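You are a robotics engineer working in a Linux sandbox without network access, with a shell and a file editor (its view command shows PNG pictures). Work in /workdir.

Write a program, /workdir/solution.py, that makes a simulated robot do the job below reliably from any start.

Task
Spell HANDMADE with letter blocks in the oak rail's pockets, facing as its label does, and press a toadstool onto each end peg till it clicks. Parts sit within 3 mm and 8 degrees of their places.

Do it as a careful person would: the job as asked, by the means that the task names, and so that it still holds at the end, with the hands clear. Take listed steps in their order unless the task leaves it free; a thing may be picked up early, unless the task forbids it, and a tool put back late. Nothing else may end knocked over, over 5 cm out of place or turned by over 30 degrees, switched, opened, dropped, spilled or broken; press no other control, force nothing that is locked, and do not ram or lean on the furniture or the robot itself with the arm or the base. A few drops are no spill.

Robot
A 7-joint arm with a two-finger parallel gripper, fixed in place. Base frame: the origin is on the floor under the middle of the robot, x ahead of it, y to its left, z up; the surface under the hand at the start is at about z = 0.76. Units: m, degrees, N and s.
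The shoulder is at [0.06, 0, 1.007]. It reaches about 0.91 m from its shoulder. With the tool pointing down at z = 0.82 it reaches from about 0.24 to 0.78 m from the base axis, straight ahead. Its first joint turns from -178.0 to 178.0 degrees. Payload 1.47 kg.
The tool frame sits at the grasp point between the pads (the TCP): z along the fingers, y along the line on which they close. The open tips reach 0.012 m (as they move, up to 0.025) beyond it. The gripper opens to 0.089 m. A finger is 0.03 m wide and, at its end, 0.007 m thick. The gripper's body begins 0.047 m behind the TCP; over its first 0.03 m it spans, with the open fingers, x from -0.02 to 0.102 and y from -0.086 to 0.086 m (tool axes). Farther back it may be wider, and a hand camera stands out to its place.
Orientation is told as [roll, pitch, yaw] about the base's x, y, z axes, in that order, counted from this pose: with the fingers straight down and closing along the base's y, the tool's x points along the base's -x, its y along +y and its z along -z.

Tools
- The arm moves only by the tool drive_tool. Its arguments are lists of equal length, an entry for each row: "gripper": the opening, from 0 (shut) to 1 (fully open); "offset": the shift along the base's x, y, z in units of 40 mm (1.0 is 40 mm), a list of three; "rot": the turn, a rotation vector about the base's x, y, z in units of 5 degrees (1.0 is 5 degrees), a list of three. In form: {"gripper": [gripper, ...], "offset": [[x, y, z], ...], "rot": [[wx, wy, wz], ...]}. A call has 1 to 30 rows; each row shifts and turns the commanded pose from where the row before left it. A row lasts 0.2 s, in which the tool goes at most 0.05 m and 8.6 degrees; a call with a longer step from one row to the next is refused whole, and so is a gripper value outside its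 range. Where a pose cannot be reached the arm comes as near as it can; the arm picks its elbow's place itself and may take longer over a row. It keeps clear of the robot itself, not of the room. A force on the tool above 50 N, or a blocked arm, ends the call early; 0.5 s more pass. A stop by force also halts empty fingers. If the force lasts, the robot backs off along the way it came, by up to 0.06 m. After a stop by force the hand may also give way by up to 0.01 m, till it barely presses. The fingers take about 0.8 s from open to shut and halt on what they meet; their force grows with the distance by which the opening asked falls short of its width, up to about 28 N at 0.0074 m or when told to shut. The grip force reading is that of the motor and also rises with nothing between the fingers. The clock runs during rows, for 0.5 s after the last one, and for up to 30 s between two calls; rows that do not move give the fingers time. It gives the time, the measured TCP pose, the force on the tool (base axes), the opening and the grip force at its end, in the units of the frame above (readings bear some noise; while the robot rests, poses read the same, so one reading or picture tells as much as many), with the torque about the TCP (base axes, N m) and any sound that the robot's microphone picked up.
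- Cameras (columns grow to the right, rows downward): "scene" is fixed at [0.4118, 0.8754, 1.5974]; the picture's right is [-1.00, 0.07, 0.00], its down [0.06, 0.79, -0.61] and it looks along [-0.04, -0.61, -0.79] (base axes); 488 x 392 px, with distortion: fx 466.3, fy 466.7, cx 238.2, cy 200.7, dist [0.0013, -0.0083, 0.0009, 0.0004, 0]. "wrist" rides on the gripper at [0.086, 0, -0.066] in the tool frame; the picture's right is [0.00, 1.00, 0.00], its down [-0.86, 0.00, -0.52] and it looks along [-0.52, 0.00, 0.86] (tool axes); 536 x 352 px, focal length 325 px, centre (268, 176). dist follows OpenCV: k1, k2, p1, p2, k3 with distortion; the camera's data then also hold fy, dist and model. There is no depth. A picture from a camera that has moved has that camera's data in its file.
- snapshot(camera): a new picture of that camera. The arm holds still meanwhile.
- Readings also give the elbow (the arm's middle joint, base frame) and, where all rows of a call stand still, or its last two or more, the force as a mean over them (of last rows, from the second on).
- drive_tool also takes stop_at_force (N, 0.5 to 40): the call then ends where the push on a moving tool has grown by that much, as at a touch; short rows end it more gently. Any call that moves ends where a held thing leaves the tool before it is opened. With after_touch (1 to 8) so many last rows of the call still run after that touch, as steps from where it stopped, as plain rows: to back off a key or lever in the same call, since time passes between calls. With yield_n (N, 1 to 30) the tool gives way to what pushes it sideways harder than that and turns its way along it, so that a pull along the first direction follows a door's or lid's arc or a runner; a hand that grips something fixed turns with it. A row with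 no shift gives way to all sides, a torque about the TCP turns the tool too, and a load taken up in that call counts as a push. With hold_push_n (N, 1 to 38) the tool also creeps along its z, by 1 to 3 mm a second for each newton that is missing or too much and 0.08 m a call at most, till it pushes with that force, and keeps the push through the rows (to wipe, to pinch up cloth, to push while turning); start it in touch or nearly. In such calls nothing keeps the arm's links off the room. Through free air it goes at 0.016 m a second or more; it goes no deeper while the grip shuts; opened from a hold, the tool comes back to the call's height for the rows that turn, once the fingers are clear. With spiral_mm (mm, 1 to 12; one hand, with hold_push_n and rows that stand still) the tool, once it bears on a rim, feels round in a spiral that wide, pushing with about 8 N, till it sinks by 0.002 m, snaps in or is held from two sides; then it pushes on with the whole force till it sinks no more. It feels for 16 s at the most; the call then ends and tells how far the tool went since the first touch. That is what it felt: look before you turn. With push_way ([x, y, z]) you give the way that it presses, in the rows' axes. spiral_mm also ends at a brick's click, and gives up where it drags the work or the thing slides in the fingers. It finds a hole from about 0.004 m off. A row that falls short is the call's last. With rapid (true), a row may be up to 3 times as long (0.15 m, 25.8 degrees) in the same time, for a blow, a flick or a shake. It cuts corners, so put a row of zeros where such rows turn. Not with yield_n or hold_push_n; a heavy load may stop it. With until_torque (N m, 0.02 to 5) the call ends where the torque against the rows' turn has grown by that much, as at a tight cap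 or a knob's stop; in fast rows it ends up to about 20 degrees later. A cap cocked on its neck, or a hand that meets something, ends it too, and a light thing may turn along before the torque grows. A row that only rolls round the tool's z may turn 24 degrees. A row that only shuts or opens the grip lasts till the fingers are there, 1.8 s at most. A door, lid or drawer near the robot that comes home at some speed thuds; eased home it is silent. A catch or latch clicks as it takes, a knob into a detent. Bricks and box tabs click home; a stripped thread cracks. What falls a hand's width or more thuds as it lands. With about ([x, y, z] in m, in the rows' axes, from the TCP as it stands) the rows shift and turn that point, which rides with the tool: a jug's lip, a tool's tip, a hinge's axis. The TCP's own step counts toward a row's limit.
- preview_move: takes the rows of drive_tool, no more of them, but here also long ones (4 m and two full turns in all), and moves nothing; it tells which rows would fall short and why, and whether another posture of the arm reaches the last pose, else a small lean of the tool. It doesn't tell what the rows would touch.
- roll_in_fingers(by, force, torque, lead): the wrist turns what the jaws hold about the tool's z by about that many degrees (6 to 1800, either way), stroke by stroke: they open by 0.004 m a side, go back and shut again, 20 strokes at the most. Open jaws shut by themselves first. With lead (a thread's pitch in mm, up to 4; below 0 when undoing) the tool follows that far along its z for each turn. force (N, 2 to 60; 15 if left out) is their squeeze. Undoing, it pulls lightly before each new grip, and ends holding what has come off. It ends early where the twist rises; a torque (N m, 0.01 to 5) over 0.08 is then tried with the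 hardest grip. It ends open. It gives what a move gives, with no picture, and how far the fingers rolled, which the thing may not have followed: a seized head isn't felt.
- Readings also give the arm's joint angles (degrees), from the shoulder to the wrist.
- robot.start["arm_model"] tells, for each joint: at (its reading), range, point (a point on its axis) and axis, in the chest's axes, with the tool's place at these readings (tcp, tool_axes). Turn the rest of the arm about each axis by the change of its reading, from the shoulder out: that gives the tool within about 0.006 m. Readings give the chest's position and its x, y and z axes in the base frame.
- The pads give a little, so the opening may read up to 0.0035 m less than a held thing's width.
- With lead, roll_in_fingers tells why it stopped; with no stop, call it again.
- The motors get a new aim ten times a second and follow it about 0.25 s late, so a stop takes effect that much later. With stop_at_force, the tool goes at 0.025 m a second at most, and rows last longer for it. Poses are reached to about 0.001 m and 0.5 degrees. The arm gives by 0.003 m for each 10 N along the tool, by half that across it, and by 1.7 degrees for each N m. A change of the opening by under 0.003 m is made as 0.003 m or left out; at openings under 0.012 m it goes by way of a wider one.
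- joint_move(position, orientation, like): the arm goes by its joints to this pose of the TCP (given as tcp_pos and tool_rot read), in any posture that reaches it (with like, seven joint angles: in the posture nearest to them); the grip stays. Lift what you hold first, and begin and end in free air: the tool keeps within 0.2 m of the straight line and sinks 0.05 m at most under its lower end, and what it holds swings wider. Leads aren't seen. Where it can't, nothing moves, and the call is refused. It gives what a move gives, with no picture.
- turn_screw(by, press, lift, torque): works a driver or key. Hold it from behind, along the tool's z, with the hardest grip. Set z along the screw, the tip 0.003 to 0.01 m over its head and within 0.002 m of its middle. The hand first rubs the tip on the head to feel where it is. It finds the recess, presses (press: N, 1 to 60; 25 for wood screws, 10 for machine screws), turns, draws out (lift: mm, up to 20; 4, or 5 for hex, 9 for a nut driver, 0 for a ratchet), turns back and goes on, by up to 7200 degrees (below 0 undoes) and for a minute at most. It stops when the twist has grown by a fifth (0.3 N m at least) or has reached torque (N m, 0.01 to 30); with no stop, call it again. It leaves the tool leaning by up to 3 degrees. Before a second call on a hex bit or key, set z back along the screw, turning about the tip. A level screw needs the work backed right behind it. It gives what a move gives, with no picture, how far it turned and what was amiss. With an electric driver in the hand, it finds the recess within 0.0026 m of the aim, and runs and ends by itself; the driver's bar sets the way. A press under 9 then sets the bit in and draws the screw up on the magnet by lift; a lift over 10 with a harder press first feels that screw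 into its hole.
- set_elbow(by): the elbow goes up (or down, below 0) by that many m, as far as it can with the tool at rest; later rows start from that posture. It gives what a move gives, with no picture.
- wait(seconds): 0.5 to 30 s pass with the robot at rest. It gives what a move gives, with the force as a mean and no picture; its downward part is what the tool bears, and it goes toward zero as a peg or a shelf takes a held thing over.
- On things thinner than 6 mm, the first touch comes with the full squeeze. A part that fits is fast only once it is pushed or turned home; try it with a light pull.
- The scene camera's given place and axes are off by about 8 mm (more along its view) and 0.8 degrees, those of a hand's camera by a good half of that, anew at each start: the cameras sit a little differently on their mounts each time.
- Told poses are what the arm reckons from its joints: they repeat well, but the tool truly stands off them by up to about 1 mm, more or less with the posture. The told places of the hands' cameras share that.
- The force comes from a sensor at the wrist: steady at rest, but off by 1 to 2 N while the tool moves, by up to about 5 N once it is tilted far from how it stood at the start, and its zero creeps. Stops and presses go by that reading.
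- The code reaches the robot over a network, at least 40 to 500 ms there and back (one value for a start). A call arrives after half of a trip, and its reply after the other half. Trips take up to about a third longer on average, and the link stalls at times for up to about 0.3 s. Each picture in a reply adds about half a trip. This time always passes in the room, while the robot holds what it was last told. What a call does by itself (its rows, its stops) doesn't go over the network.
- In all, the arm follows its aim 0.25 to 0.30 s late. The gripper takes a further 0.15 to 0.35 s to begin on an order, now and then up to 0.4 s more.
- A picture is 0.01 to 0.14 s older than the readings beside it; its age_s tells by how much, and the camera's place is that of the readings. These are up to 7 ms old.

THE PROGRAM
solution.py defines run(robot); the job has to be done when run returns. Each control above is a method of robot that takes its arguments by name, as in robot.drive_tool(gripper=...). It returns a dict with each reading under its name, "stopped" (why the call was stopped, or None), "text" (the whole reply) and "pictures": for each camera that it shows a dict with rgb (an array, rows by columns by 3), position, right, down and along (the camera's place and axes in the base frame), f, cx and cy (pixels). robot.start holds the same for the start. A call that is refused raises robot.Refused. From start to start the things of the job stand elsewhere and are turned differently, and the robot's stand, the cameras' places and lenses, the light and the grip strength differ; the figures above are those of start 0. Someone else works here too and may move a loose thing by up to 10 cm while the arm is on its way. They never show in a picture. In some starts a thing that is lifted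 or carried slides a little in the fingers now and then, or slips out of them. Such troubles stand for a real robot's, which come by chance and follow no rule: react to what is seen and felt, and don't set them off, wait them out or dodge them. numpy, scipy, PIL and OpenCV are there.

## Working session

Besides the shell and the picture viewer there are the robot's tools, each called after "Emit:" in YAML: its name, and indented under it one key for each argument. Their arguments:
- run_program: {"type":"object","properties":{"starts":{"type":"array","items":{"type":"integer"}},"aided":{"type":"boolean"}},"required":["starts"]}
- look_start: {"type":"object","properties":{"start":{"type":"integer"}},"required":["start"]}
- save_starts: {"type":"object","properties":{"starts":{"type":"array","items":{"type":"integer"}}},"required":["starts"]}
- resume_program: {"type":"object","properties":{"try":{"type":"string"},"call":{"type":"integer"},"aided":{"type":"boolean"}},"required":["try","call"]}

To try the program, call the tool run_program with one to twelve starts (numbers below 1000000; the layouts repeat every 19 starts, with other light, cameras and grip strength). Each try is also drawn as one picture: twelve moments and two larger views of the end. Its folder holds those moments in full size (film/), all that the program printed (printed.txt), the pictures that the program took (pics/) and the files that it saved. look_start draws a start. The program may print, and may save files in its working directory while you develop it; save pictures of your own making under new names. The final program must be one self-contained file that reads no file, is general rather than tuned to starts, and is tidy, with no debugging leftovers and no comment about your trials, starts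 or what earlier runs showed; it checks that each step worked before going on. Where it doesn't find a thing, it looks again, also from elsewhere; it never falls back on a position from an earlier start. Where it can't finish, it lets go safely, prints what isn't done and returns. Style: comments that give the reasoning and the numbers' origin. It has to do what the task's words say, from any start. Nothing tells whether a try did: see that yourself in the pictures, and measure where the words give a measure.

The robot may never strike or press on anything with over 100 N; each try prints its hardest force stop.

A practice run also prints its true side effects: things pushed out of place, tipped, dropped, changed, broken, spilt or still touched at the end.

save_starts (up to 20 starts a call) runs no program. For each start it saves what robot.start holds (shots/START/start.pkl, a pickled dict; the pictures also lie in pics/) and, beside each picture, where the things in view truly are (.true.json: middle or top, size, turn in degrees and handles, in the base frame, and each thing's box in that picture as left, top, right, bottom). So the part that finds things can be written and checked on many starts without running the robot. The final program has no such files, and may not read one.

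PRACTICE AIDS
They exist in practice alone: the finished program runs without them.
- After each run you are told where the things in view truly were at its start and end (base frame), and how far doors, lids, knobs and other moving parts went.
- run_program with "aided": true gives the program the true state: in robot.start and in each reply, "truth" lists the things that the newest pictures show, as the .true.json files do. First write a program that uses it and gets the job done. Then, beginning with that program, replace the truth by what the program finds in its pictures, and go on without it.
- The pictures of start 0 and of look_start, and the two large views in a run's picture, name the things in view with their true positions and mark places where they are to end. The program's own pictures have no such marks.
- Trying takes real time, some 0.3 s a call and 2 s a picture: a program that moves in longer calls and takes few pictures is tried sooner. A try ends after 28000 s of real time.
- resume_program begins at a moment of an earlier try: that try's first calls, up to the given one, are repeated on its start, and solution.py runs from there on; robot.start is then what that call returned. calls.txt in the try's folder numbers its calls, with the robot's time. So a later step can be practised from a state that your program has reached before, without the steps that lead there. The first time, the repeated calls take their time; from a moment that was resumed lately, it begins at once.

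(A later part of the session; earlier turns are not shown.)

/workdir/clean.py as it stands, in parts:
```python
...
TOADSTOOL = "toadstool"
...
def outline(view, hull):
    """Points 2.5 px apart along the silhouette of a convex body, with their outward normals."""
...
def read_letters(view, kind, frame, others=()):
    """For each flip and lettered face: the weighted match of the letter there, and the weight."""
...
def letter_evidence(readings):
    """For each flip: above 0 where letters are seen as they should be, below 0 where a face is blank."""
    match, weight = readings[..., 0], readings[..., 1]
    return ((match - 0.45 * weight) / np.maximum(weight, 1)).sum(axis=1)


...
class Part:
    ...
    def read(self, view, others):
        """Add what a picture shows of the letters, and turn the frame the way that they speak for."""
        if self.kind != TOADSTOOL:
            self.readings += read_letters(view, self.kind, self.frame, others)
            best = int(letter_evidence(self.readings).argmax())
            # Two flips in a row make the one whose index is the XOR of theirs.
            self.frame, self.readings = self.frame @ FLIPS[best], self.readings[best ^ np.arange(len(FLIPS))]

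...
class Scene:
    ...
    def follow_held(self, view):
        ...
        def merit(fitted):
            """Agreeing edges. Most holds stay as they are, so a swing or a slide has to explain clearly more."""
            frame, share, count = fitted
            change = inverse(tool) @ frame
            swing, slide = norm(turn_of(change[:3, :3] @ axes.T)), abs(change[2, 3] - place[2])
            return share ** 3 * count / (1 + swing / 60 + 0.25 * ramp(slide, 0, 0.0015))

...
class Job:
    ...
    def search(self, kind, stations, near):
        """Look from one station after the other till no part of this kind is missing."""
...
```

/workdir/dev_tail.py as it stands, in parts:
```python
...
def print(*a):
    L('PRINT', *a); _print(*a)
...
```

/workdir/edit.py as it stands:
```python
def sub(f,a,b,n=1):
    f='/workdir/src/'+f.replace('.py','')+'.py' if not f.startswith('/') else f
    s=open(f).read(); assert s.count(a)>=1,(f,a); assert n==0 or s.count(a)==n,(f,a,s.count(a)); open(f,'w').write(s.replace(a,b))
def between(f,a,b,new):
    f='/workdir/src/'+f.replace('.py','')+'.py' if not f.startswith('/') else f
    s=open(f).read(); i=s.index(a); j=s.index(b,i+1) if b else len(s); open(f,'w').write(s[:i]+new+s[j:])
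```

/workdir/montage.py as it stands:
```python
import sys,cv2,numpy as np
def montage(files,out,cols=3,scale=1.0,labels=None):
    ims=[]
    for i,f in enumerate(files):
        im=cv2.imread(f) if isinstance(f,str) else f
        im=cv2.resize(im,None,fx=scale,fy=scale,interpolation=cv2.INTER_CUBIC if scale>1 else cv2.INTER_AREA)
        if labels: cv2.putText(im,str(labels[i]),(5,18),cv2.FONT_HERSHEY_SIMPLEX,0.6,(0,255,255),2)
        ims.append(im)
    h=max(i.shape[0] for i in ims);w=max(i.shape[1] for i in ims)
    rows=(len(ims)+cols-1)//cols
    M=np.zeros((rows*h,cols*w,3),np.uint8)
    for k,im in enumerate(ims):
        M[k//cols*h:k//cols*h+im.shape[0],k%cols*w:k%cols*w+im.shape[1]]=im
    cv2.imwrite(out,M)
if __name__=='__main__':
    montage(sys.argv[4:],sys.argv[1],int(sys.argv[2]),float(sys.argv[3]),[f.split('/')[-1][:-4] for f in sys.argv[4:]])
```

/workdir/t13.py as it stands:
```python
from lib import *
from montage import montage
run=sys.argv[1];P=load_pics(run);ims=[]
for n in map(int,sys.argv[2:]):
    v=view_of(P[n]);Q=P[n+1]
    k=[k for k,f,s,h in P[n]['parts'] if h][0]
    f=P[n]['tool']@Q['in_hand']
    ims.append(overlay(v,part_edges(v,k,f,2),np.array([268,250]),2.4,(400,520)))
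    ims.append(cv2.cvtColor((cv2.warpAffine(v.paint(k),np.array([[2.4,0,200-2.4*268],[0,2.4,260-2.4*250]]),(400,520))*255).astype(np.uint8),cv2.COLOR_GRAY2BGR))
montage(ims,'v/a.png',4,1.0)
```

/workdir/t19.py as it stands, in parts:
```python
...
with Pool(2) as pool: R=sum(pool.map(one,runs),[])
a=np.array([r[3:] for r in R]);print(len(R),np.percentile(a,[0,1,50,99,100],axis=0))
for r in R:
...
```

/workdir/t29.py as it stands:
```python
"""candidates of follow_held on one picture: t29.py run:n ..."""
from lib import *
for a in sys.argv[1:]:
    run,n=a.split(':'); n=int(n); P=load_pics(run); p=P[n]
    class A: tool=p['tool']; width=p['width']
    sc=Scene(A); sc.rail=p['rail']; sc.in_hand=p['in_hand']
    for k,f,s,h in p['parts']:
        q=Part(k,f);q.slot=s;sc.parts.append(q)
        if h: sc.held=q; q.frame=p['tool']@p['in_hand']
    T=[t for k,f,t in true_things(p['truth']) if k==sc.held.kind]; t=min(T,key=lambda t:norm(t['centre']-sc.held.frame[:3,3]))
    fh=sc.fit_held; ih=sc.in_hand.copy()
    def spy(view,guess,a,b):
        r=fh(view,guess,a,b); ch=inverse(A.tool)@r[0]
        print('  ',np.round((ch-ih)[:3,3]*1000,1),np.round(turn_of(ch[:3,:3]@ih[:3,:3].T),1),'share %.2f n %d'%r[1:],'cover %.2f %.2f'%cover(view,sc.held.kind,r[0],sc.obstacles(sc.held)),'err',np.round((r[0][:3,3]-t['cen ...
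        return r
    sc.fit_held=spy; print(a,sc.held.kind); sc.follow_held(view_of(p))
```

Emit:
run_program:
  starts: [1,3,5,7,9,11]
  aided: true

```text
start 1: the program ran to its end; ended at 511 s after 264 calls; force stops 0; side effects: none; picture: runs/018_start1/film.png
truly, at the start (base frame, m): oak sign rail middle [0.318, 0.365, 0.785], turned -47.0 degrees; red letter block middle [0.598, 0.118, 0.785], turned -140.0 degrees; blue letter block middle [0.008, 0.472, 0.785], turned -176.0 degrees; green letter block middle [0.5, 0.317, 0.785], turned 114.0 degrees; orange letter block middle [0.587, 0.037, 0.785], turned 143.0 degrees; purple letter block middle [0.036, 0.533, 0.785], turned 57.0 degrees; blue letter block middle [0.385, 0.19, 0.785], turned -144.0 degrees; orange letter block middle [0.091, 0.383, 0.785], turned -172.0 degrees; pink letter block middle [0.407, 0.127, 0.785], turned 149.0 degrees; wooden toadstool middle [0.138, 0.567, 0.783], turned 62.0 degrees; wooden toadstool middle [0.531, 0.157, 0.783], turned -52.0 degrees; teal letter block middle [0.226, 0.262, 0.785], turned -65.0 degrees; blue gift card middle [0.573, 0.354, 0.76], turned -54.0 degrees
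truly, at the end (base frame, m): oak sign rail middle [0.317, 0.362, 0.785], turned -46.0 degrees; red letter block middle [0.212, 0.473, 0.813], turned -47.0 degrees; blue letter block middle [0.242, 0.441, 0.813], turned -46.0 degrees; green letter block middle [0.272, 0.41, 0.813], turned -46.0 degrees; orange letter block middle [0.587, 0.037, 0.785], turned 143.0 degrees; purple letter block middle [0.036, 0.533, 0.785], turned 57.0 degrees; blue letter block middle [0.385, 0.19, 0.785], turned -144.0 degrees; orange letter block middle [0.302, 0.377, 0.813], turned -47.0 degrees; pink letter block middle [0.407, 0.127, 0.785], turned 149.0 degrees; wooden toadstool middle [0.177, 0.509, 0.824], turned 75.0 degrees; wooden toadstool middle [0.457, 0.215, 0.824], turned -79.0 degrees; teal letter block middle [0.227, 0.262, 0.785], turned -64.0 degrees; black letter block middle [0.078, 0.488, 0.785], turned -39.0 degrees; cream gift card middle [0.456, 0.442, 0.76], turned -31.0 degrees; bag of carded green buttons middle [0.358, 0.55, 0.765], turned -31.0 degrees; blue gift card middle [0.573, 0.354, 0.76], turned -54.0 degrees
FAULT rail [ -0.9 -36.1   0. ][ 0.   0.  -7.2]
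H: it didn't go into its pocket
A: things aren't as they were last seen
A: things aren't as they were last seen
FAULT rail [-25.9 -29.    0. ][ 0.   0.  -8.9]
toadstool: things aren't as they were last seen
FAULT toppled F
RESULT [True, True, True, True, True, True]

start 3: the program ran to its end; ended at 512 s after 255 calls; force stops 0; side effects: none; picture: runs/018_start3/film.png
truly, at the start (base frame, m): oak sign rail middle [0.479, 0.421, 0.785], turned -44.0 degrees; red letter block middle [0.647, 0.173, 0.785], turned 171.0 degrees; blue letter block middle [0.222, 0.631, 0.785], turned 98.0 degrees; green letter block middle [0.483, 0.523, 0.785], turned 59.0 degrees; orange letter block middle [0.631, 0.375, 0.785], turned 100.0 degrees; purple letter block middle [0.256, 0.764, 0.785], turned -119.0 degrees; blue letter block middle [0.445, 0.315, 0.785], turned 158.0 degrees; orange letter block middle [0.129, 0.571, 0.785], turned 114.0 degrees; pink letter block middle [0.48, 0.243, 0.785], turned -161.0 degrees; wooden toadstool middle [0.268, 0.464, 0.783], turned 142.0 degrees; wooden toadstool middle [0.527, 0.186, 0.783], turned 138.0 degrees; teal letter block middle [0.332, 0.368, 0.785], turned -65.0 degrees
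truly, at the end (base frame, m): oak sign rail middle [0.479, 0.419, 0.785], turned -44.0 degrees; red letter block middle [0.368, 0.525, 0.813], turned -44.0 degrees; blue letter block middle [0.222, 0.631, 0.785], turned 98.0 degrees; green letter block middle [0.432, 0.465, 0.813], turned -44.0 degrees; orange letter block middle [0.463, 0.434, 0.813], turned -44.0 degrees; purple letter block middle [0.256, 0.764, 0.785], turned -119.0 degrees; blue letter block middle [0.4, 0.495, 0.813], turned -44.0 degrees; orange letter block middle [0.129, 0.571, 0.785], turned 114.0 degrees; pink letter block middle [0.48, 0.243, 0.785], turned -161.0 degrees; wooden toadstool middle [0.332, 0.559, 0.824], turned 157.0 degrees; wooden toadstool middle [0.626, 0.279, 0.824], turned 13.0 degrees; teal letter block middle [0.334, 0.367, 0.785], turned -66.0 degrees; black letter block middle [0.184, 0.594, 0.785], turned -39.0 degrees; cream gift card middle [0.562, 0.548, 0.76], turned -31.0 degrees; bag of carded green buttons middle [0.464, 0.656, 0.765], turned -31.0 degrees; blue gift card middle [0.679, 0.46, 0.76], turned -54.0 degrees
FAULT rail [32.1 24.3  0. ][ 0.   0.  -7.8]
A: things aren't as they were last seen
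FAULT rail [-23.8   2.9   0. ][0.  0.  4.1]
D: something is in the way
D: something is in the way
toadstool: things aren't as they were last seen
FAULT toppled F
RESULT [True, True, True, True, True, True]

start 5: the program ran to its end; ended at 1108 s after 566 calls; force stops 0; side effects: none; picture: runs/018_start5/film.png
truly, at the start (base frame, m): oak sign rail middle [0.293, 0.411, 0.785], turned -44.0 degrees; red letter block middle [0.397, 0.168, 0.785], turned -38.0 degrees; blue letter block middle [0.086, 0.51, 0.785], turned -141.0 degrees; green letter block middle [-0.035, 0.604, 0.785], turned 169.0 degrees; orange letter block middle [0.273, 0.214, 0.785], turned 141.0 degrees; purple letter block middle [0.091, 0.735, 0.785], turned -142.0 degrees; blue letter block middle [0.265, 0.306, 0.785], turned 131.0 degrees; orange letter block middle [0.217, 0.357, 0.785], turned -76.0 degrees; pink letter block middle [0.429, 0.379, 0.785], turned 106.0 degrees; wooden toadstool middle [0.132, 0.43, 0.783], turned 4.0 degrees; wooden toadstool middle [0.559, 0.173, 0.783], turned 110.0 degrees; black letter block middle [0.007, 0.559, 0.785], turned -39.0 degrees; teal letter block middle [0.155, 0.332, 0.785], turned -65.0 degrees; bag of carded green buttons middle [0.288, 0.62, 0.765], turned -31.0 degrees; bag of carded blue buttons middle [0.198, 0.728, 0.765], turned -50.0 degrees; cream gift card middle [0.385, 0.513, 0.76], turned -31.0 degrees
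truly, at the end (base frame, m): oak sign rail middle [0.293, 0.41, 0.785], turned -44.0 degrees; red letter block middle [0.182, 0.517, 0.813], turned -44.0 degrees; blue letter block middle [0.214, 0.486, 0.813], turned -44.0 degrees; green letter block middle [0.245, 0.456, 0.813], turned -44.0 degrees; orange letter block middle [0.277, 0.425, 0.813], turned -44.0 degrees; purple letter block middle [0.091, 0.735, 0.785], turned -142.0 degrees; blue letter block middle [0.265, 0.306, 0.785], turned 131.0 degrees; orange letter block middle [0.026, 0.437, 0.785], turned -44.0 degrees; pink letter block middle [0.429, 0.379, 0.785], turned 106.0 degrees; wooden toadstool middle [0.438, 0.268, 0.824], turned -98.0 degrees; wooden toadstool middle [0.147, 0.551, 0.824], turned -92.0 degrees; teal letter block middle [0.155, 0.333, 0.785], turned -65.0 degrees; black letter block middle [0.007, 0.559, 0.785], turned -39.0 degrees; cream gift card middle [0.385, 0.513, 0.76], turned -31.0 degrees; bag of carded green buttons middle [0.288, 0.62, 0.765], turned -31.0 degrees; blue gift card middle [0.502, 0.424, 0.76], turned -54.0 degrees
FAULT rail [-29.5  36.3   0. ][0.  0.  9.9]
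A: things aren't as they were last seen
FAULT rail [-28.4   1.4   0. ][0.  0.  2.3]
D: something is in the way
D: something is in the way
D: something is in the way
D: something is in the way
D: something is in the way
D: something is in the way
D: something is in the way
toadstool: things aren't as they were last seen
toadstool: it doesn't stand as it should
toadstool: it doesn't stand as it should
toadstool: it doesn't stand as it should
toadstool: no grasp was found
toadstool: things aren't as they were last seen
D: things aren't as they were last seen
FAULT toppled F
F: it slipped out of the fingers
RESULT [True, True, True, True, True, True]

start 7: the program ran to its end; ended at 542 s after 244 calls; force stops 0; side effects: sign block9 tipped; sign block9 was pushed out of place; picture: runs/018_start7/film.png
truly, at the start (base frame, m): oak sign rail middle [0.392, 0.449, 0.785], turned -45.0 degrees; red letter block middle [0.542, 0.423, 0.785], turned -124.0 degrees; blue letter block middle [0.083, 0.557, 0.785], turned -82.0 degrees; green letter block middle [0.204, 0.516, 0.785], turned 120.0 degrees; orange letter block middle [0.468, 0.172, 0.785], turned 127.0 degrees; purple letter block middle [0.415, 0.526, 0.785], turned 96.0 degrees; blue letter block middle [0.407, 0.303, 0.785], turned -137.0 degrees; orange letter block middle [0.157, 0.464, 0.785], turned -85.0 degrees; pink letter block middle [0.563, 0.114, 0.785], turned 72.0 degrees; wooden toadstool middle [0.156, 0.687, 0.783], turned 136.0 degrees; wooden toadstool middle [0.458, 0.269, 0.783], turned -151.0 degrees; teal letter block middle [0.261, 0.368, 0.785], turned -65.0 degrees
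truly, at the end (base frame, m): oak sign rail middle [0.392, 0.449, 0.785], turned -45.0 degrees; blue letter block middle [0.314, 0.528, 0.813], turned -45.0 degrees; green letter block middle [0.346, 0.496, 0.813], turned -45.0 degrees; orange letter block middle [0.468, 0.172, 0.785], turned 127.0 degrees; purple letter block middle [0.415, 0.526, 0.785], turned 96.0 degrees; blue letter block middle [0.407, 0.303, 0.785], turned -137.0 degrees; orange letter block middle [0.376, 0.465, 0.813], turned -45.0 degrees; pink letter block middle [0.563, 0.114, 0.785], turned 72.0 degrees; wooden toadstool middle [0.248, 0.593, 0.824], turned 111.0 degrees; wooden toadstool middle [0.458, 0.269, 0.783], turned -151.0 degrees; teal letter block middle [0.215, 0.633, 0.771], turned -135.0 degrees; black letter block middle [0.113, 0.594, 0.785], turned -39.0 degrees; bag of carded blue buttons middle [0.304, 0.764, 0.765], turned -50.0 degrees; bag of carded green buttons middle [0.394, 0.656, 0.765], turned -31.0 degrees; bag of carded red buttons middle [0.279, 0.88, 0.765], turned -41.0 degrees; thread spool middle [0.47, 0.767, 0.781], turned -45.0 degrees
FAULT rail [  9.2 -41.4   0. ][ 0.   0.  -6.3]
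A: things aren't as they were last seen
A: things aren't as they were last seen
FAULT rail [ -5.3 -15.4   0. ][0. 0. 8.]
toadstool: no grasp was found
toadstool: no grasp was found
FAULT toppled F
F: the rail wasn't found again
F: the fingers didn't close on it as they should
F: things aren't as they were last seen
F: the fingers didn't close on it as they should
F: it can't be stood up again
RESULT [True, True, True, True, True, False]

start 9: the program ran to its end; ended at 598 s after 289 calls; force stops 0; side effects: none; picture: runs/018_start9/film.png
truly, at the start (base frame, m): oak sign rail middle [0.284, 0.401, 0.785], turned -45.0 degrees; red letter block middle [0.245, 0.246, 0.785], turned 125.0 degrees; blue letter block middle [0.1, 0.468, 0.785], turned 136.0 degrees; green letter block middle [-0.031, 0.612, 0.785], turned 14.0 degrees; orange letter block middle [0.297, 0.198, 0.785], turned 101.0 degrees; purple letter block middle [0.412, 0.398, 0.785], turned -47.0 degrees; blue letter block middle [0.482, 0.345, 0.785], turned -113.0 degrees; orange letter block middle [0.197, 0.37, 0.785], turned 69.0 degrees; pink letter block middle [0.516, 0.198, 0.785], turned -151.0 degrees; wooden toadstool middle [0.092, 0.601, 0.783], turned -71.0 degrees; wooden toadstool middle [0.464, 0.114, 0.783], turned -99.0 degrees; teal letter block middle [0.155, 0.332, 0.785], turned -65.0 degrees; weighing bowl middle [0.604, 0.294, 0.783], turned -45.0 degrees
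truly, at the end (base frame, m): oak sign rail middle [0.285, 0.4, 0.785], turned -45.0 degrees; red letter block middle [0.176, 0.508, 0.813], turned -45.0 degrees; blue letter block middle [0.1, 0.468, 0.785], turned 136.0 degrees; green letter block middle [0.238, 0.447, 0.813], turned -45.0 degrees; orange letter block middle [0.297, 0.198, 0.785], turned 101.0 degrees; purple letter block middle [0.412, 0.398, 0.785], turned -47.0 degrees; blue letter block middle [0.207, 0.477, 0.813], turned -45.0 degrees; orange letter block middle [0.269, 0.415, 0.813], turned -45.0 degrees; wooden toadstool middle [0.14, 0.543, 0.824], turned 106.0 degrees; teal letter block middle [0.156, 0.331, 0.785], turned -64.0 degrees; black letter block middle [0.007, 0.559, 0.785], turned -39.0 degrees; cream gift card middle [0.385, 0.513, 0.76], turned -31.0 degrees; bag of carded green buttons middle [0.288, 0.62, 0.765], turned -31.0 degrees; blue gift card middle [0.502, 0.424, 0.76], turned -54.0 degrees; bag of carded blue buttons middle [0.198, 0.728, 0.765], turned -50.0 degrees; marker pen middle [0.442, 0.64, 0.769], turned 35.0 degrees
FAULT rail [ 46.  -73.5   0. ][  0.   0. -10.]
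A: things aren't as they were last seen
N: things aren't as they were last seen
FAULT rail [-9.8 -2.4  0. ][0.  0.  9.8]
toadstool: things aren't as they were last seen
toadstool: it doesn't stand as it should
toadstool: things aren't as they were last seen
toadstool: things aren't as they were last seen
toadstool: things aren't as they were last seen
toadstool: things aren't as they were last seen
FAULT toppled F
RESULT [True, True, True, True, True, True]

start 11: the program ran to its end; ended at 451 s after 191 calls; force stops 0; side effects: sign block9 tipped; sign block9 was pushed out of place; picture: runs/018_start11/film.png
truly, at the start (base frame, m): oak sign rail middle [0.463, 0.449, 0.785], turned -45.0 degrees; red letter block middle [0.71, 0.257, 0.785], turned 114.0 degrees; blue letter block middle [0.17, 0.525, 0.785], turned -31.0 degrees; green letter block middle [0.368, 0.444, 0.785], turned 80.0 degrees; orange letter block middle [0.521, 0.251, 0.785], turned 20.0 degrees; purple letter block middle [0.257, 0.549, 0.785], turned 73.0 degrees; blue letter block middle [0.259, 0.464, 0.785], turned 72.0 degrees; orange letter block middle [0.293, 0.419, 0.785], turned -63.0 degrees; pink letter block middle [0.403, 0.302, 0.785], turned -170.0 degrees; wooden toadstool middle [0.263, 0.713, 0.783], turned -148.0 degrees; wooden toadstool middle [0.453, 0.342, 0.783], turned 38.0 degrees; teal letter block middle [0.332, 0.368, 0.785], turned -65.0 degrees; black letter block middle [0.184, 0.594, 0.785], turned -39.0 degrees; bag of carded green buttons middle [0.464, 0.656, 0.765], turned -31.0 degrees
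truly, at the end (base frame, m): oak sign rail middle [0.463, 0.449, 0.785], turned -45.0 degrees; red letter block middle [0.354, 0.558, 0.813], turned -45.0 degrees; blue letter block middle [0.384, 0.527, 0.813], turned -45.0 degrees; green letter block middle [0.417, 0.496, 0.813], turned -45.0 degrees; orange letter block middle [0.521, 0.251, 0.785], turned 20.0 degrees; purple letter block middle [0.257, 0.549, 0.785], turned 73.0 degrees; blue letter block middle [0.259, 0.464, 0.785], turned 72.0 degrees; orange letter block middle [0.447, 0.464, 0.813], turned -45.0 degrees; pink letter block middle [0.403, 0.302, 0.785], turned -170.0 degrees; wooden toadstool middle [0.319, 0.592, 0.824], turned -73.0 degrees; wooden toadstool middle [0.607, 0.306, 0.824], turned -67.0 degrees; teal letter block middle [0.364, 0.383, 0.771], turned -65.0 degrees; cream gift card middle [0.562, 0.548, 0.76], turned -31.0 degrees; bag of carded green buttons middle [0.464, 0.656, 0.765], turned -31.0 degrees; blue gift card middle [0.679, 0.46, 0.76], turned -54.0 degrees; bag of carded blue buttons middle [0.374, 0.764, 0.765], turned -50.0 degrees
FAULT rail [-25.3 -20.5   0. ][ 0.   0.  -0.5]
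A: things aren't as they were last seen
FAULT rail [18.  40.1  0. ][0.  0.  9.3]
toadstool: things aren't as they were last seen
FAULT toppled F
F: it can't be stood up again
RESULT [True, True, True, True, True, True]
```

```bash
cd /workdir && cat > lg.py <<'EOF'
"""lg.py run from-pattern nlines [nth] : log excerpt without the go lines (unless G)"""
import sys,re
L=open('/workdir/runs/%s/log.txt'%sys.argv[1]).read().split('\n')
idx=[i for i,l in enumerate(L) if re.search(sys.argv[2],l)]
i=idx[int(sys.argv[4]) if len(sys.argv)>4 else 0]
out=[l[:190] for l in L[i:] if 'G' in sys.argv[5:] or not l.startswith('    go ')]
print('\n'.join(out[:int(sys.argv[3])]))
EOF
python3 lg.py 018_start1 'FAULT rail' 50; echo; python3 lg.py 018_start3 'FAULT rail' 75 1
```

```text
FAULT rail [ -0.9 -36.1   0. ][ 0.   0.  -7.2]
 INSERT
  PIC 16 wrist
    held H slid [-0.6 -1.6 -0.8] [-0.1 -1.3  0.2] share 0.88 err [-1.3  0.9  1. ] yaw -54/-55 tilt 11/12
    railfit [-0.9 -0.7 -0.2][0.  0.  0.1] share 0.18 n 108 worth -159
 FIND_RAIL_AGAIN
  PIC 17 wrist
  PIC 18 wrist
  PIC 19 wrist
    railfit [-0.3 -0.7  0.4][0.  0.  0.6] share 0.21 n 709 worth -971
    railfit [42.8 -0.3  1.2][0.  0.  0.3] share 0.19 n 699 worth -1002
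    railfit [-44.   -0.3   1.5][0.  0.  0.9] share 0.20 n 684 worth -954
    railfit [-3.9 42.8  0.3][0.  0.  4.9] share 0.45 n 702 worth -447
    railfit [39.9 46.5  0.6][0.  0.  4.8] share 0.42 n 699 worth -507
    railfit [-47.9  39.8   0.8][0.  0.  4.3] share 0.35 n 674 worth -649
    railfit [-3.2 36.   0.4][0.  0.  7.2] share 0.84 n 702 worth 357
    railfit [40.4 41.6  0.4][0.  0.  7.2] share 0.70 n 707 worth 62
    railfit [-46.9  30.5   0.3][0.  0.  7.2] share 0.68 n 680 worth 32
    railfit [-3.3 36.   0.4][0.  0.  7.2] share 0.83 n 702 worth 354
    railfit [40.4 41.6  0.4][0.  0.  7.2] share 0.70 n 707 worth 62
    railfit [-46.9  30.5   0.3][0.  0.  7.2] share 0.68 n 680 worth 29
  PIC 20 wrist
    held H slid [-2.6  0.2  0.5] [-0.  17.1  0.1] share 0.79 err [-3.1  2.   0.4] yaw -50/-48 tilt 25/12
    railfit [ 0.1 -0.6 -0.8][0. 0. 0.] share 0.98 n 109 worth 103
  PIC 21 wrist
    held H slid [-0.3 -0.6  0.2] [ 0.  -0.2 -0. ] share 0.71 err [-2.5  3.1  1.5] yaw -47/-45 tilt 11/14
    railfit [-0.1  0.5  0.3][0.  0.  0.1] share 0.92 n 91 worth 70
  PIC 22 wrist
    held H slid [-1.7  0.5  1.5] [-0.1  8.8  0.2] share 0.69 err [-1.9  1.4  2.5] yaw -48/-45 tilt 18/13
    railfit [-0.  -0.1  0.1][0.  0.  0.1] share 0.90 n 87 worth 60
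  PIC 23 wrist
    held H slid [-4.7 -0.1  8.2] [ 0.   8.1 -0. ] share 0.74 err [-6.3  7.  -2.5] yaw -48/-43 tilt 17/20
    railfit [ 0.  -0.1 -0.1][0. 0. 0.] share 0.96 n 94 worth 82
  PIC 24 wrist
    held H slid [ 0.   0.1 -0. ] [-0.  -0.2  0. ] share 0.79 err [-6.8  6.6 -2.1] yaw -47/-42 tilt 11/28
    railfit [-0.  -0.4  0.1][0.  0.  0.1] share 0.93 n 107 worth 83
PRINT H: it didn't go into its pocket
 PUT_BACK
 SET_DOWN
  PIC 25 wrist
    held H slid [ 1.4 -0.   0.3] [ 0.  -2.   0.1] share 0.73 err [ 5.7 -6.6 -1.3] yaw 134/133 tilt 2/32
    railfit [0.1 0.7 0.1][ 0.   0.  -0.3] share 0.97 n 317 worth 290
  PIC 26 wrist
    held H slid [ 4.9  0.5 -7. ] [  0.  -14.6  -0. ] share 0.62 err [ 0.5 -0.4  2.4] yaw 134/133 tilt 15/30
    railfit [0.4 0.6 0.5][0.  0.  0.1] share 0.89 n 170 worth 116
 RELEASE
  PIC 27 wrist
    railfit [-0.6 -0.8 -0.4][ 0.   0.  -0.1] share 0.98 n 234 worth 219
   FIT release H [ -71.2 -118.6  -15.1][  0.    0.  179.9] moved [ 2.6 -3.5  0.2] share 0.94 n 109 err [-0.6  0.2  0.2] yaw 133/133 tilt 0/0
FILL 0 H cpu 16

FAULT rail [-23.8   2.9   0. ][0.  0.  4.1]
 INSERT
  PIC 35 wrist
    held D slid [-0.5  1.6 -0.2] [-0.3 -0.   0.1] share 0.99 err [ 1.3 -0.2  0.8] yaw -40/-40 tilt 11/11
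    railfit [ 1.6 -2.1 -0.8][ 0.   0.  -4.2] share 0.84 n 67 worth 34
PRINT D: something is in the way
 PUT_BACK
 SET_DOWN
  PIC 36 wrist
    held D slid [ 0.3  0.2 -0. ] [ 0.1 -0.1 -0.3] share 0.97 err [0.4 0.1 0.5] yaw -44/-44 tilt 0/1
    railfit [1.8 0.4 0.1][0.  0.  0.1] share 0.74 n 163 worth 37
  PIC 37 wrist
    held D slid [-0.2 -0.2  0.1] [-0.1  0.2 -0. ] share 0.98 err [0.5 0.5 0.2] yaw -43/-44 tilt 0/1
    railfit [0.  0.9 0.1][ 0.   0.  -0.2] share 1.00 n 9 worth 9
 RELEASE
  PIC 38 wrist
    railfit [0.7 0.2 0.3][ 0.   0.  -0.1] share 0.74 n 96 worth 21
   FIT release D [  46.8 -115.5  -15.2][ 0.  -0.  -0.6] moved [ 0.6 -0.1 -0. ] share 0.89 n 112 err [ 1.2 -0.  -0.2] yaw -44/-44 tilt 0/0
FILL 3 D cpu 17
 PICK D [  46.8 -115.5  -15.2][ 0.  -0.  -0.6] lean 0->0 w 0.022 0.038 tilt 0->0 goal [-22.   0.  13.][0. 0. 0.] 3 cpu 17
  PIC 39 wrist
    railfit [-4.3 -0.3 -0.7][0. 0. 0.] share 0.63 n 120 worth -44
  PIC 40 wrist
    held D slid [-0.5 -0.6 -0.4] [ 0.  -0.3  0.1] share 0.96 err [ 1.2 -0.3  0.2] yaw -44/-43 tilt 0/0
 INSERT
  PIC 41 wrist
    held D slid [-0.5  0.2 -0.1] [-0.1 -0.2  0. ] share 0.97 err [0.8 0.2 0.1] yaw -44/-43 tilt 11/11
    railfit [-0.7 -1.  -0.5][0. 0. 0.] share 0.78 n 94 worth 31
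PRINT D: something is in the way
 PUT_BACK
 SET_DOWN
  PIC 42 wrist
    held D slid [ 0.2 -0.3  0.4] [0.1 0.1 0. ] share 0.98 err [1.2 0.3 0.2] yaw -44/-43 tilt 0/1
    railfit [-1.6 -1.2  1.9][ 0.   0.  -1.1] share 0.31 n 168 worth -225
 FIND_RAIL_AGAIN
  PIC 43 wrist
  PIC 44 wrist
  PIC 45 wrist
    railfit [-0.7  0.2 -1.2][0.  0.  0.1] share 0.56 n 651 worth -359
    railfit [43.1  0.3 -1. ][0. 0. 0.] share 0.57 n 647 worth -322
    railfit [-44.    0.1  -1.2][0. 0. 0.] share 0.51 n 652 worth -527
    railfit [20.4 -5.6  0.3][0.  0.  2.2] share 0.37 n 655 worth -796
    railfit [64.6 -3.2  0.1][0.  0.  1.8] share 0.35 n 623 worth -812
    railfit [-23.1 -10.1  -0.9][0.  0.  3.5] share 0.28 n 656 worth -971
    railfit [20.3  0.6  0. ][0. 0. 0.] share 0.75 n 650 worth 224
    railfit [64.4  0.5 -0.4][0. 0. 0.] share 0.64 n 616 worth -118
    railfit [-23.8   0.3  -0.9][0. 0. 0.] share 0.61 n 652 worth -160
    railfit [ 4.3 20.6 -0.2][0.  0.  6.1] share 0.27 n 597 worth -922
    railfit [47.8 25.  -0.5][0.  0.  6.6] share 0.27 n 580 worth -929
    railfit [-39.8  15.6   0.5][0.  0.  5.9] share 0.29 n 586 worth -906
  PIC 46 wrist
    held D slid [-0.4 -0.3 -0.2] [-0.1  0.  -0. ] share 0.96 err [ 1.4  0.2 -0.1] yaw -44/-43 tilt 0/1
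    railfit [-0.2  0.6  0.1][ 0.   0.  -0.1] share 0.99 n 151 worth 255
  PIC 47 wrist
    held D slid [ 0.8  0.8 -0.1] [ 0.  -0.1  0. ] share 0.97 err [ 0.7 -0.4  0. ] yaw -44/-43 tilt 0/1
    railfit [-0.  -0.4  0.1][ 0.   0.  -0.1] share 1.00 n 16 worth 16
 RELEASE
  PIC 48 wrist
    railfit [-0.3 -0.1 -0.5][0. 0. 0.] share 0.95 n 106 worth 131
   FIT release D [  31.2 -116.4  -14.4][0.  0.  0.6] moved [ 0.1 -0.4 -0. ] share 0.82 n 103 err [ 1.  -0.  -0.2] yaw -43/-43 tilt 0/0
FILL 3 D cpu 22
 PICK D [  31.2 -116.4  -14.4][0.  0.  0.6] lean 0->0 w 0.022 0.038 tilt 0->0 goal [-22.   0.  13.][0. 0. 0.] 3 cpu 22
  PIC 49 wrist
    railfit [ 0.2 -0.2  0.3][0.  0.  0.1] share 0.91 n 104 worth 107
  PIC 50 wrist
    held D slid [-0.5 -0.7  0. ] [ 0.1 -0.1 -0.1] share 0.97 err [ 1.1 -0.2 -0.1] yaw -43/-43 tilt 0/0
 INSERT
  PIC 51 wrist
    held D slid [-0.4  0.   0.3] [-0.2 -0.1  0. ] share 1.00 err [ 0.6  0.6 -0.6] yaw -44/-44 tilt 11/11
    railfit [ 0.2 -0.7  0.1][ 0.  0. -0.] share 1.00 n 94 worth 94
  PIC 52 wrist
    held D slid [-0.2 -0.1  0.1] [-0.  -0.1 -0. ] share 0.98 err [-0.2  0.6 -0.5] yaw -44/-44 tilt 11/11
    railfit [-0.1 -0.   0.3][0.  0.  0.1] share 0.99 n 78 worth 75
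 RELEASE
  PIC 53 wrist
```

```bash
cd /workdir && python3 t29.py 018_start1:16 018_start1:20 018_start1:21; python3 t13.py 018_start1 15 16 20 21
```

```text
018_start1:16 H
   [-1.5 -1.5 -0.2] [-0.   0.6  0. ] share 0.86 n 60 cover 1.00 0.90 err [-1.8  1.7  0.3] tilt 12/12
   [-0.6 -1.6 -0.8] [-0.1 -1.3  0.2] share 0.88 n 70 cover 1.00 0.90 err [-1.3  0.9  1. ] tilt 11/12
   [10.5  0.1 -9.3] [  0.3 -19.    0.2] share 0.41 n 57 cover 0.96 0.83 err [ 2.  -9.2 10.2] tilt 17/12
   [ 1.6 -1.6 -2.9] [ -0.3 -11.9  -0.2] share 0.49 n 52 cover 1.00 0.90 err [-0.4 -0.9  3.3] tilt 11/12
   [ 0.4 -1.7 -2. ] [ -0.6 -11.7  -0.2] share 0.56 n 58 cover 1.00 0.91 err [-0.8  0.2  2.3] tilt 11/12
   [-3.7 -1.5  0.3] [-0.  12.7  0.1] share 0.83 n 59 cover 1.00 0.88 err [-2.9  3.5 -0.3] tilt 21/12
   [-2.8 -1.5  0.5] [-0.1  5.1  0.1] share 0.81 n 58 cover 1.00 0.88 err [-2.4  2.8 -0.5] tilt 15/12
   [-3.2 -1.5  0.7] [-0.   6.7  0.1] share 0.78 n 56 cover 1.00 0.89 err [-2.6  3.1 -0.7] tilt 16/12
   [-2.9 -1.8  8.7] [ -0.3 -13.2   0.1] share 0.64 n 56 cover 1.00 0.91 err [-0.6  3.2 -8.5] tilt 12/12
   [-12.9  -1.3  13.6] [ 0.  29.1  0.1] share 0.60 n 42 cover 1.00 0.98 err [ -5.8  11.1 -14.3] tilt 36/12
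   [-12.6  -1.3  13.1] [ 0.  30.   0.1] share 0.70 n 48 cover 1.00 0.98 err [ -5.7  10.9 -13.8] tilt 37/12
   [-13.6  -0.1  17.7] [-0.1  6.1  0.2] share 0.42 n 47 cover 0.90 0.92 err [ -6.4  11.1 -18.6] tilt 15/12
   [-7.2 -1.5 12.8] [-0.  -9.9  0.2] share 0.36 n 26 cover 1.00 0.91 err [ -2.5   6.6 -12.9] tilt 11/12
   [-7.5 -1.9 19.5] [ -0.  -19.2   0.2] share 0.65 n 44 cover 1.00 1.00 err [ -1.1   7.2 -19.5] tilt 17/12
018_start1:20 H
   [0.2 0.1 0.2] [-0.  0.  0.] share 0.69 n 63 cover 1.00 0.90 err [-1.2 -0.   1. ] tilt 11/12
   [0.3 0.1 0.1] [-0.  -0.5  0.1] share 0.64 n 65 cover 1.00 0.91 err [-1.1 -0.1  1.1] tilt 11/12
   [ 0.3  0.1 -3. ] [-0.  11.2  0.1] share 0.61 n 51 cover 1.00 0.83 err [-1.8 -0.2  4.1] tilt 19/12
   [-2.6  0.2  0.5] [-0.  17.1  0.1] share 0.79 n 57 cover 1.00 0.90 err [-3.1  2.   0.4] tilt 25/12
   [ 3.  -0.1 -2. ] [-0.5 -4.9  0. ] share 0.61 n 67 cover 1.00 0.91 err [ 0.4 -2.1  3.4] tilt 9/12
   [-3.2  0.1  1. ] [-0.  17.2  0. ] share 0.74 n 53 cover 1.00 0.91 err [-3.3  2.5 -0.2] tilt 25/12
   [-3.3  0.1  1. ] [-0.  17.2  0. ] share 0.71 n 51 cover 1.00 0.91 err [-3.3  2.6 -0.3] tilt 25/12
   [-3.2  0.1  1. ] [-0.1 17.2  0.1] share 0.75 n 54 cover 1.00 0.91 err [-3.3  2.5 -0.2] tilt 25/12
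   [-10.1   0.3  11.9] [-0.  33.9 -0. ] share 0.74 n 51 cover 1.00 0.85 err [ -5.9   7.7 -11.7] tilt 41/12
   [-10.8   0.3  12.7] [-0.  33.2 -0. ] share 0.68 n 47 cover 1.00 0.85 err [ -6.1   8.3 -12.5] tilt 40/12
   [-3.   0.1 10.5] [ -0.1 -11.5   0.1] share 0.49 n 42 cover 1.00 0.92 err [-1.2  2.6 -9.5] tilt 11/12
   [-3.5  0.  11. ] [ -0.1 -11.5   0.1] share 0.51 n 42 cover 1.00 0.92 err [ -1.4   3.  -10. ] tilt 11/12
   [-11.1   0.6  17.8] [ 0.  -0.6  0.2] share 0.43 n 35 cover 1.00 0.93 err [ -5.6   8.4 -17.6] tilt 11/12
   [-5.1 -0.1 18.8] [ -0.  -19.3   0.1] share 0.63 n 47 cover 1.00 1.00 err [ -0.8   4.5 -17.8] tilt 16/12
018_start1:21 H
   [-0.3 -0.6  0.2] [ 0.  -0.2 -0. ] share 0.71 n 52 cover 0.94 0.62 err [-2.5  3.1  1.5] tilt 11/14
   [-0.4 -0.6  0.9] [-0.  -3.3  0.1] share 0.73 n 53 cover 0.97 0.66 err [-2.6  3.3  1. ] tilt 10/14
   [ 4.1 -0.6 -3.4] [  0.1 -13.7   0. ] share 0.50 n 57 cover 1.00 0.67 err [ 0.6 -0.8  4.3] tilt 12/14
   [ 0.4 -0.6 -1.3] [-0.   3.8  0. ] share 0.56 n 42 cover 0.91 0.66 err [-2.   2.2  2.9] tilt 14/14
   [ 0.9 -0.5 -2.6] [-0.   9.  -0.1] share 0.49 n 36 cover 1.00 0.73 err [-1.7  1.5  4.1] tilt 18/14
   [-2.4 -0.5  3.1] [-0.  12.4 -0. ] share 0.50 n 33 cover 1.00 0.72 err [-4.   5.2 -0.9] tilt 21/14
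   [-4.2 -0.5  6.1] [ 0.  16.4  0. ] share 0.71 n 48 cover 1.00 0.75 err [-5.2  7.1 -3.5] tilt 24/14
   [-6.  -0.5  9.5] [ 0.  20.7 -0. ] share 0.71 n 49 cover 1.00 0.79 err [-6.5  9.2 -6.5] tilt 28/14
   [-6.3 -0.5 10.4] [ 0.  22.7  0. ] share 0.75 n 51 cover 1.00 0.79 err [-6.7  9.5 -7.3] tilt 30/14
   [ 9.5 -0.1 11.9] [-0.1 25.4  0.2] share 0.26 n 27 cover 1.00 0.71 err [  4.   -1.3 -11.5] tilt 33/14
   [ 0.6 -0.4 14.2] [-0.  18.9 -0.1] share 0.55 n 46 cover 1.00 0.81 err [ -2.    5.6 -12.2] tilt 27/14
   [ 1.5 -0.5 13.5] [ 0.  26.3  0. ] share 0.47 n 40 cover 1.00 0.77 err [ -1.3   4.9 -11.7] tilt 34/14
   [-11.4   0.2  17.5] [ 0.  17.4  0. ] share 0.36 n 27 cover 1.00 0.77 err [-10.8  14.3 -13.4] tilt 25/14
   [-4.  -0.4 20.9] [ 0.1 10.5 -0.1] share 0.61 n 43 cover 0.96 0.84 err [ -5.2  10.3 -17.9] tilt 19/14
```

View /workdir/v/a.png

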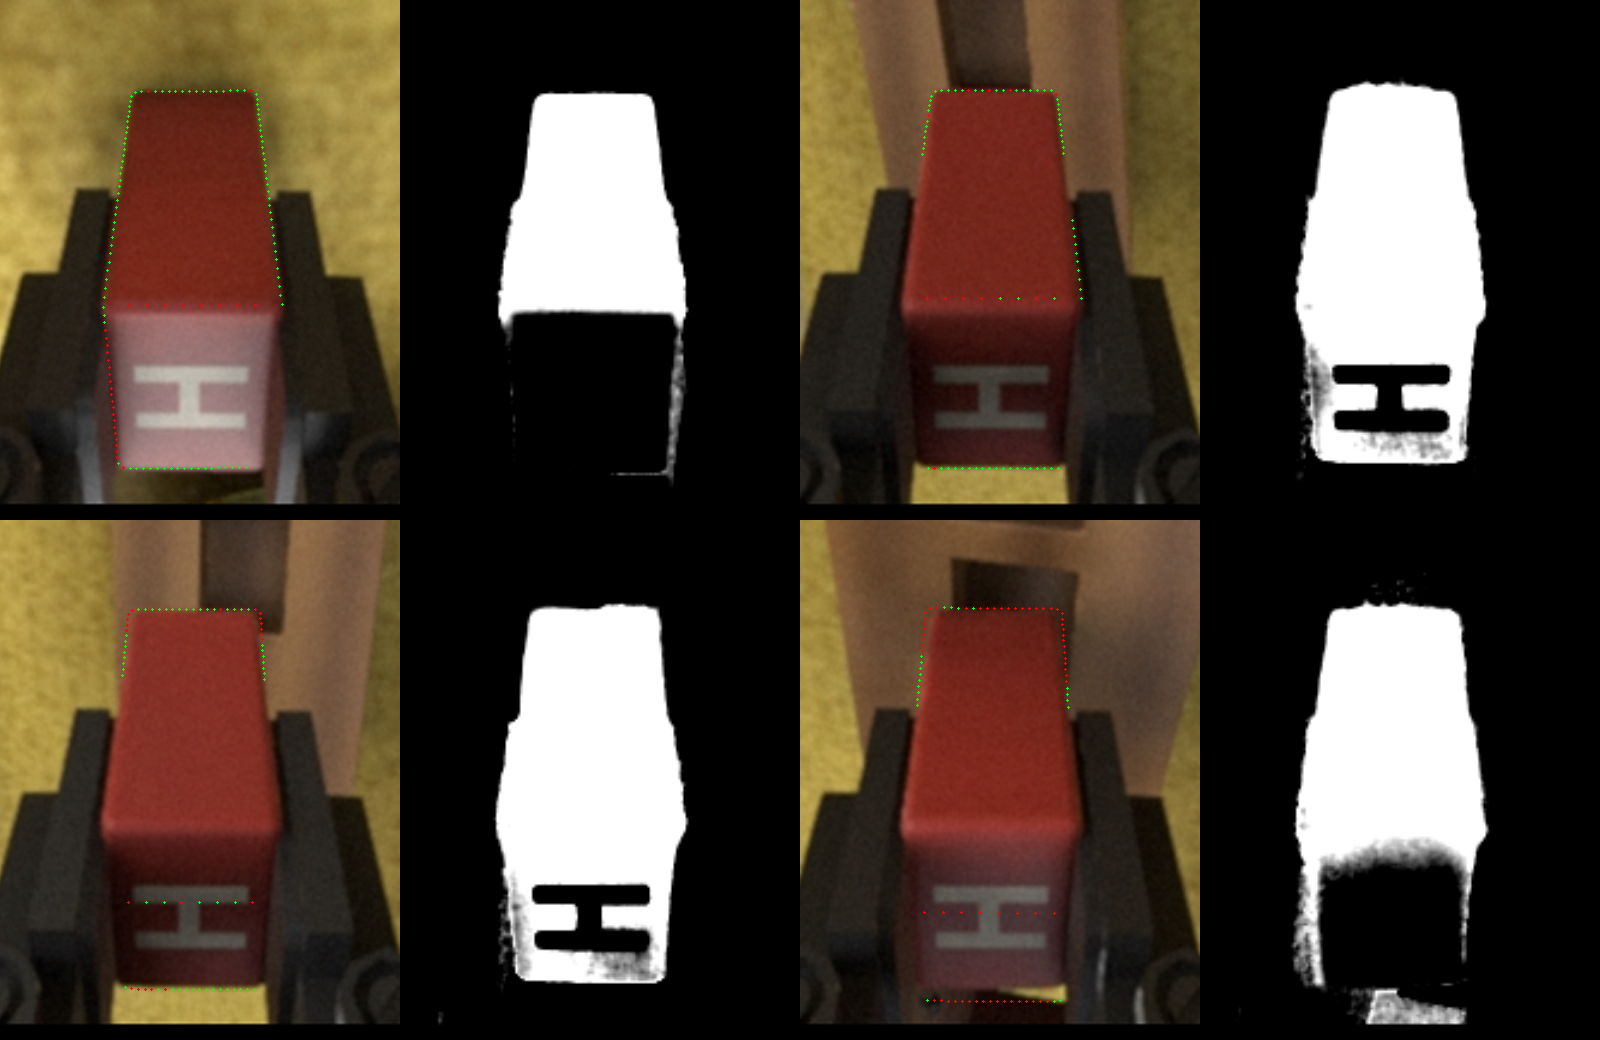

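```bash
cd /workdir && sed -i 's/print(len(R),np.percentile(a,\[0,1,50,99,100\],axis=0))/print(len(R),np.percentile(a,[0,1,5,50,95,99,100],axis=0))/' t19.py && python3 t19.py 014 015 017 018 > /tmp/before.txt; cat > /tmp/e3.py <<'EOF'
from edit import *
sub('f_scene','''            """Agreeing edges. Most holds stay as they are, so a swing or a slide has to explain clearly more."""
            frame, share, count = fitted
''','''            """Agreeing edges, and a letter where it belongs: a swing hardly changes a block's outline.

            Most holds stay as they are, so a swing or a slide has to explain clearly more."""
            frame, share, count = fitted
            letter = 0 if part.kind == TOADSTOOL else letter_evidence(read_letters(view, part.kind, frame)).max()
''')
sub('f_scene','''share ** 3 * count / (1 + swing''','''share ** 3 * count * np.exp(3 * letter) / (1 + swing''')
EOF
python3 /tmp/e3.py; python3 t19.py 014 015 017 018 > /tmp/after.txt; cat /tmp/before.txt /tmp/after.txt
```

```text
559 [[  0.13  -6.08 -30.27   1.  ]
 [  0.22  -1.43  -5.     1.  ]
 [  0.53  -0.64  -1.03   1.  ]
 [  1.47   0.4    0.15   1.  ]
 [  2.68   1.39   0.85   1.  ]
 [  4.64   2.14   1.71   1.  ]
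 [ 17.62   3.1   12.8    1.  ]]
('014_start20', 48, 'A') [ 3.    2.07 -1.27  1.  ]
('015_start12', 80, 'H') [ 2.19 -2.46  1.62  1.  ]
('015_start2', 83, 'A') [ 3.21 -1.14  0.09  1.  ]
('017_start12', 33, 'toadstool') [ 1.38  3.1  -4.48  1.  ]
('017_start12', 69, 'toadstool') [5.75 2.5  0.06 1.  ]
('017_start12', 74, 'toadstool') [ 1.63  0.79 -4.03  1.  ]
('017_start12', 91, 'A') [0.19 0.4  4.91 1.  ]
('017_start12', 101, 'toadstool') [ 1.35  1.08 -5.74  1.  ]
('017_start8', 55, 'A') [1.89 2.24 0.71 1.  ]
('017_start8', 56, 'A') [ 5.54 -2.34 12.62  1.  ]
('017_start8', 58, 'A') [1.65 2.69 0.57 1.  ]
('018_start1', 20, 'H') [ 3.66  0.37 12.8   1.  ]
('018_start1', 21, 'H') [ 3.98  1.55 -2.95  1.  ]
('018_start1', 22, 'H') [2.39 2.45 4.82 1.  ]
('018_start1', 23, 'H') [ 9.42 -2.51 -2.97  1.  ]
('018_start1', 24, 'H') [  9.5   -2.12 -16.94   1.  ]
('018_start1', 25, 'H') [  8.78  -1.3  -30.27   1.  ]
('018_start1', 50, 'D') [ 1.49  1.93 -0.69  1.  ]
('018_start1', 63, 'toadstool') [1.16 2.02 0.24 1.  ]
('018_start11', 32, 'A') [ 3.23  1.03 -0.7   1.  ]
('018_start11', 46, 'D') [3.35 0.42 0.2  1.  ]
('018_start11', 50, 'toadstool') [ 3.65  0.11 -0.75  1.  ]
('018_start5', 32, 'N') [ 1.73 -6.08 12.78  1.  ]
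('018_start5', 33, 'N') [ 1.31  2.31 -0.76  1.  ]
('018_start5', 44, 'D') [ 1.03  1.82 -0.34  1.  ]
('018_start5', 62, 'D') [ 1.73  1.81 -0.75  1.  ]
('018_start5', 93, 'toadstool') [ 1.96 -1.59 -9.99  1.  ]
('018_start5', 98, 'toadstool') [ 1.14  0.72 -5.72  1.  ]
('018_start5', 136, 'toadstool') [ 0.85  0.73 -2.13  1.  ]
('018_start5', 141, 'toadstool') [ 1.14  1.77 -9.55  1.  ]
('018_start7', 31, 'N') [ 3.46 -0.63  0.02  1.  ]
('018_start9', 17, 'H') [ 1.09  1.86 -1.17  1.  ]
('018_start9', 50, 'toadstool') [17.62  0.67  1.84  1.  ]
559 [[  0.13  -6.08 -30.27   1.  ]
 [  0.22  -1.43  -5.     1.  ]
 [  0.53  -0.64  -1.05   1.  ]
 [  1.47   0.4    0.14   1.  ]
 [  2.65   1.39   0.8    1.  ]
 [  4.64   2.14   1.47   1.  ]
 [ 17.62   3.1   12.78   1.  ]]
('014_start20', 48, 'A') [ 3.    2.07 -1.27  1.  ]
('015_start12', 80, 'H') [ 2.19 -2.46  1.62  1.  ]
('017_start12', 33, 'toadstool') [ 1.38  3.1  -4.48  1.  ]
('017_start12', 69, 'toadstool') [5.75 2.5  0.06 1.  ]
('017_start12', 74, 'toadstool') [ 1.63  0.79 -4.03  1.  ]
('017_start12', 91, 'A') [0.19 0.4  4.91 1.  ]
('017_start12', 101, 'toadstool') [ 1.35  1.08 -5.74  1.  ]
('017_start8', 55, 'A') [1.89 2.24 0.71 1.  ]
('017_start8', 56, 'A') [ 5.54 -2.34 12.62  1.  ]
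('017_start8', 58, 'A') [1.65 2.69 0.57 1.  ]
('018_start1', 21, 'H') [ 3.98  1.55 -2.95  1.  ]
('018_start1', 22, 'H') [2.39 2.45 4.82 1.  ]
('018_start1', 23, 'H') [ 9.42 -2.51 -2.97  1.  ]
('018_start1', 24, 'H') [  9.5   -2.12 -16.94   1.  ]
('018_start1', 25, 'H') [  8.78  -1.3  -30.27   1.  ]
('018_start1', 50, 'D') [ 1.49  1.93 -0.69  1.  ]
('018_start1', 63, 'toadstool') [1.16 2.02 0.24 1.  ]
('018_start11', 32, 'A') [ 3.23  1.03 -0.7   1.  ]
('018_start11', 46, 'D') [3.35 0.42 0.2  1.  ]
('018_start11', 50, 'toadstool') [ 3.65  0.11 -0.75  1.  ]
('018_start5', 32, 'N') [ 1.73 -6.08 12.78  1.  ]
('018_start5', 33, 'N') [ 1.31  2.31 -0.76  1.  ]
('018_start5', 44, 'D') [ 1.03  1.82 -0.34  1.  ]
('018_start5', 93, 'toadstool') [ 1.96 -1.59 -9.99  1.  ]
('018_start5', 98, 'toadstool') [ 1.14  0.72 -5.72  1.  ]
('018_start5', 136, 'toadstool') [ 0.85  0.73 -2.13  1.  ]
('018_start5', 141, 'toadstool') [ 1.14  1.77 -9.55  1.  ]
('018_start7', 31, 'N') [ 3.46 -0.63  0.02  1.  ]
('018_start9', 50, 'toadstool') [17.62  0.67  1.84  1.  ]
```

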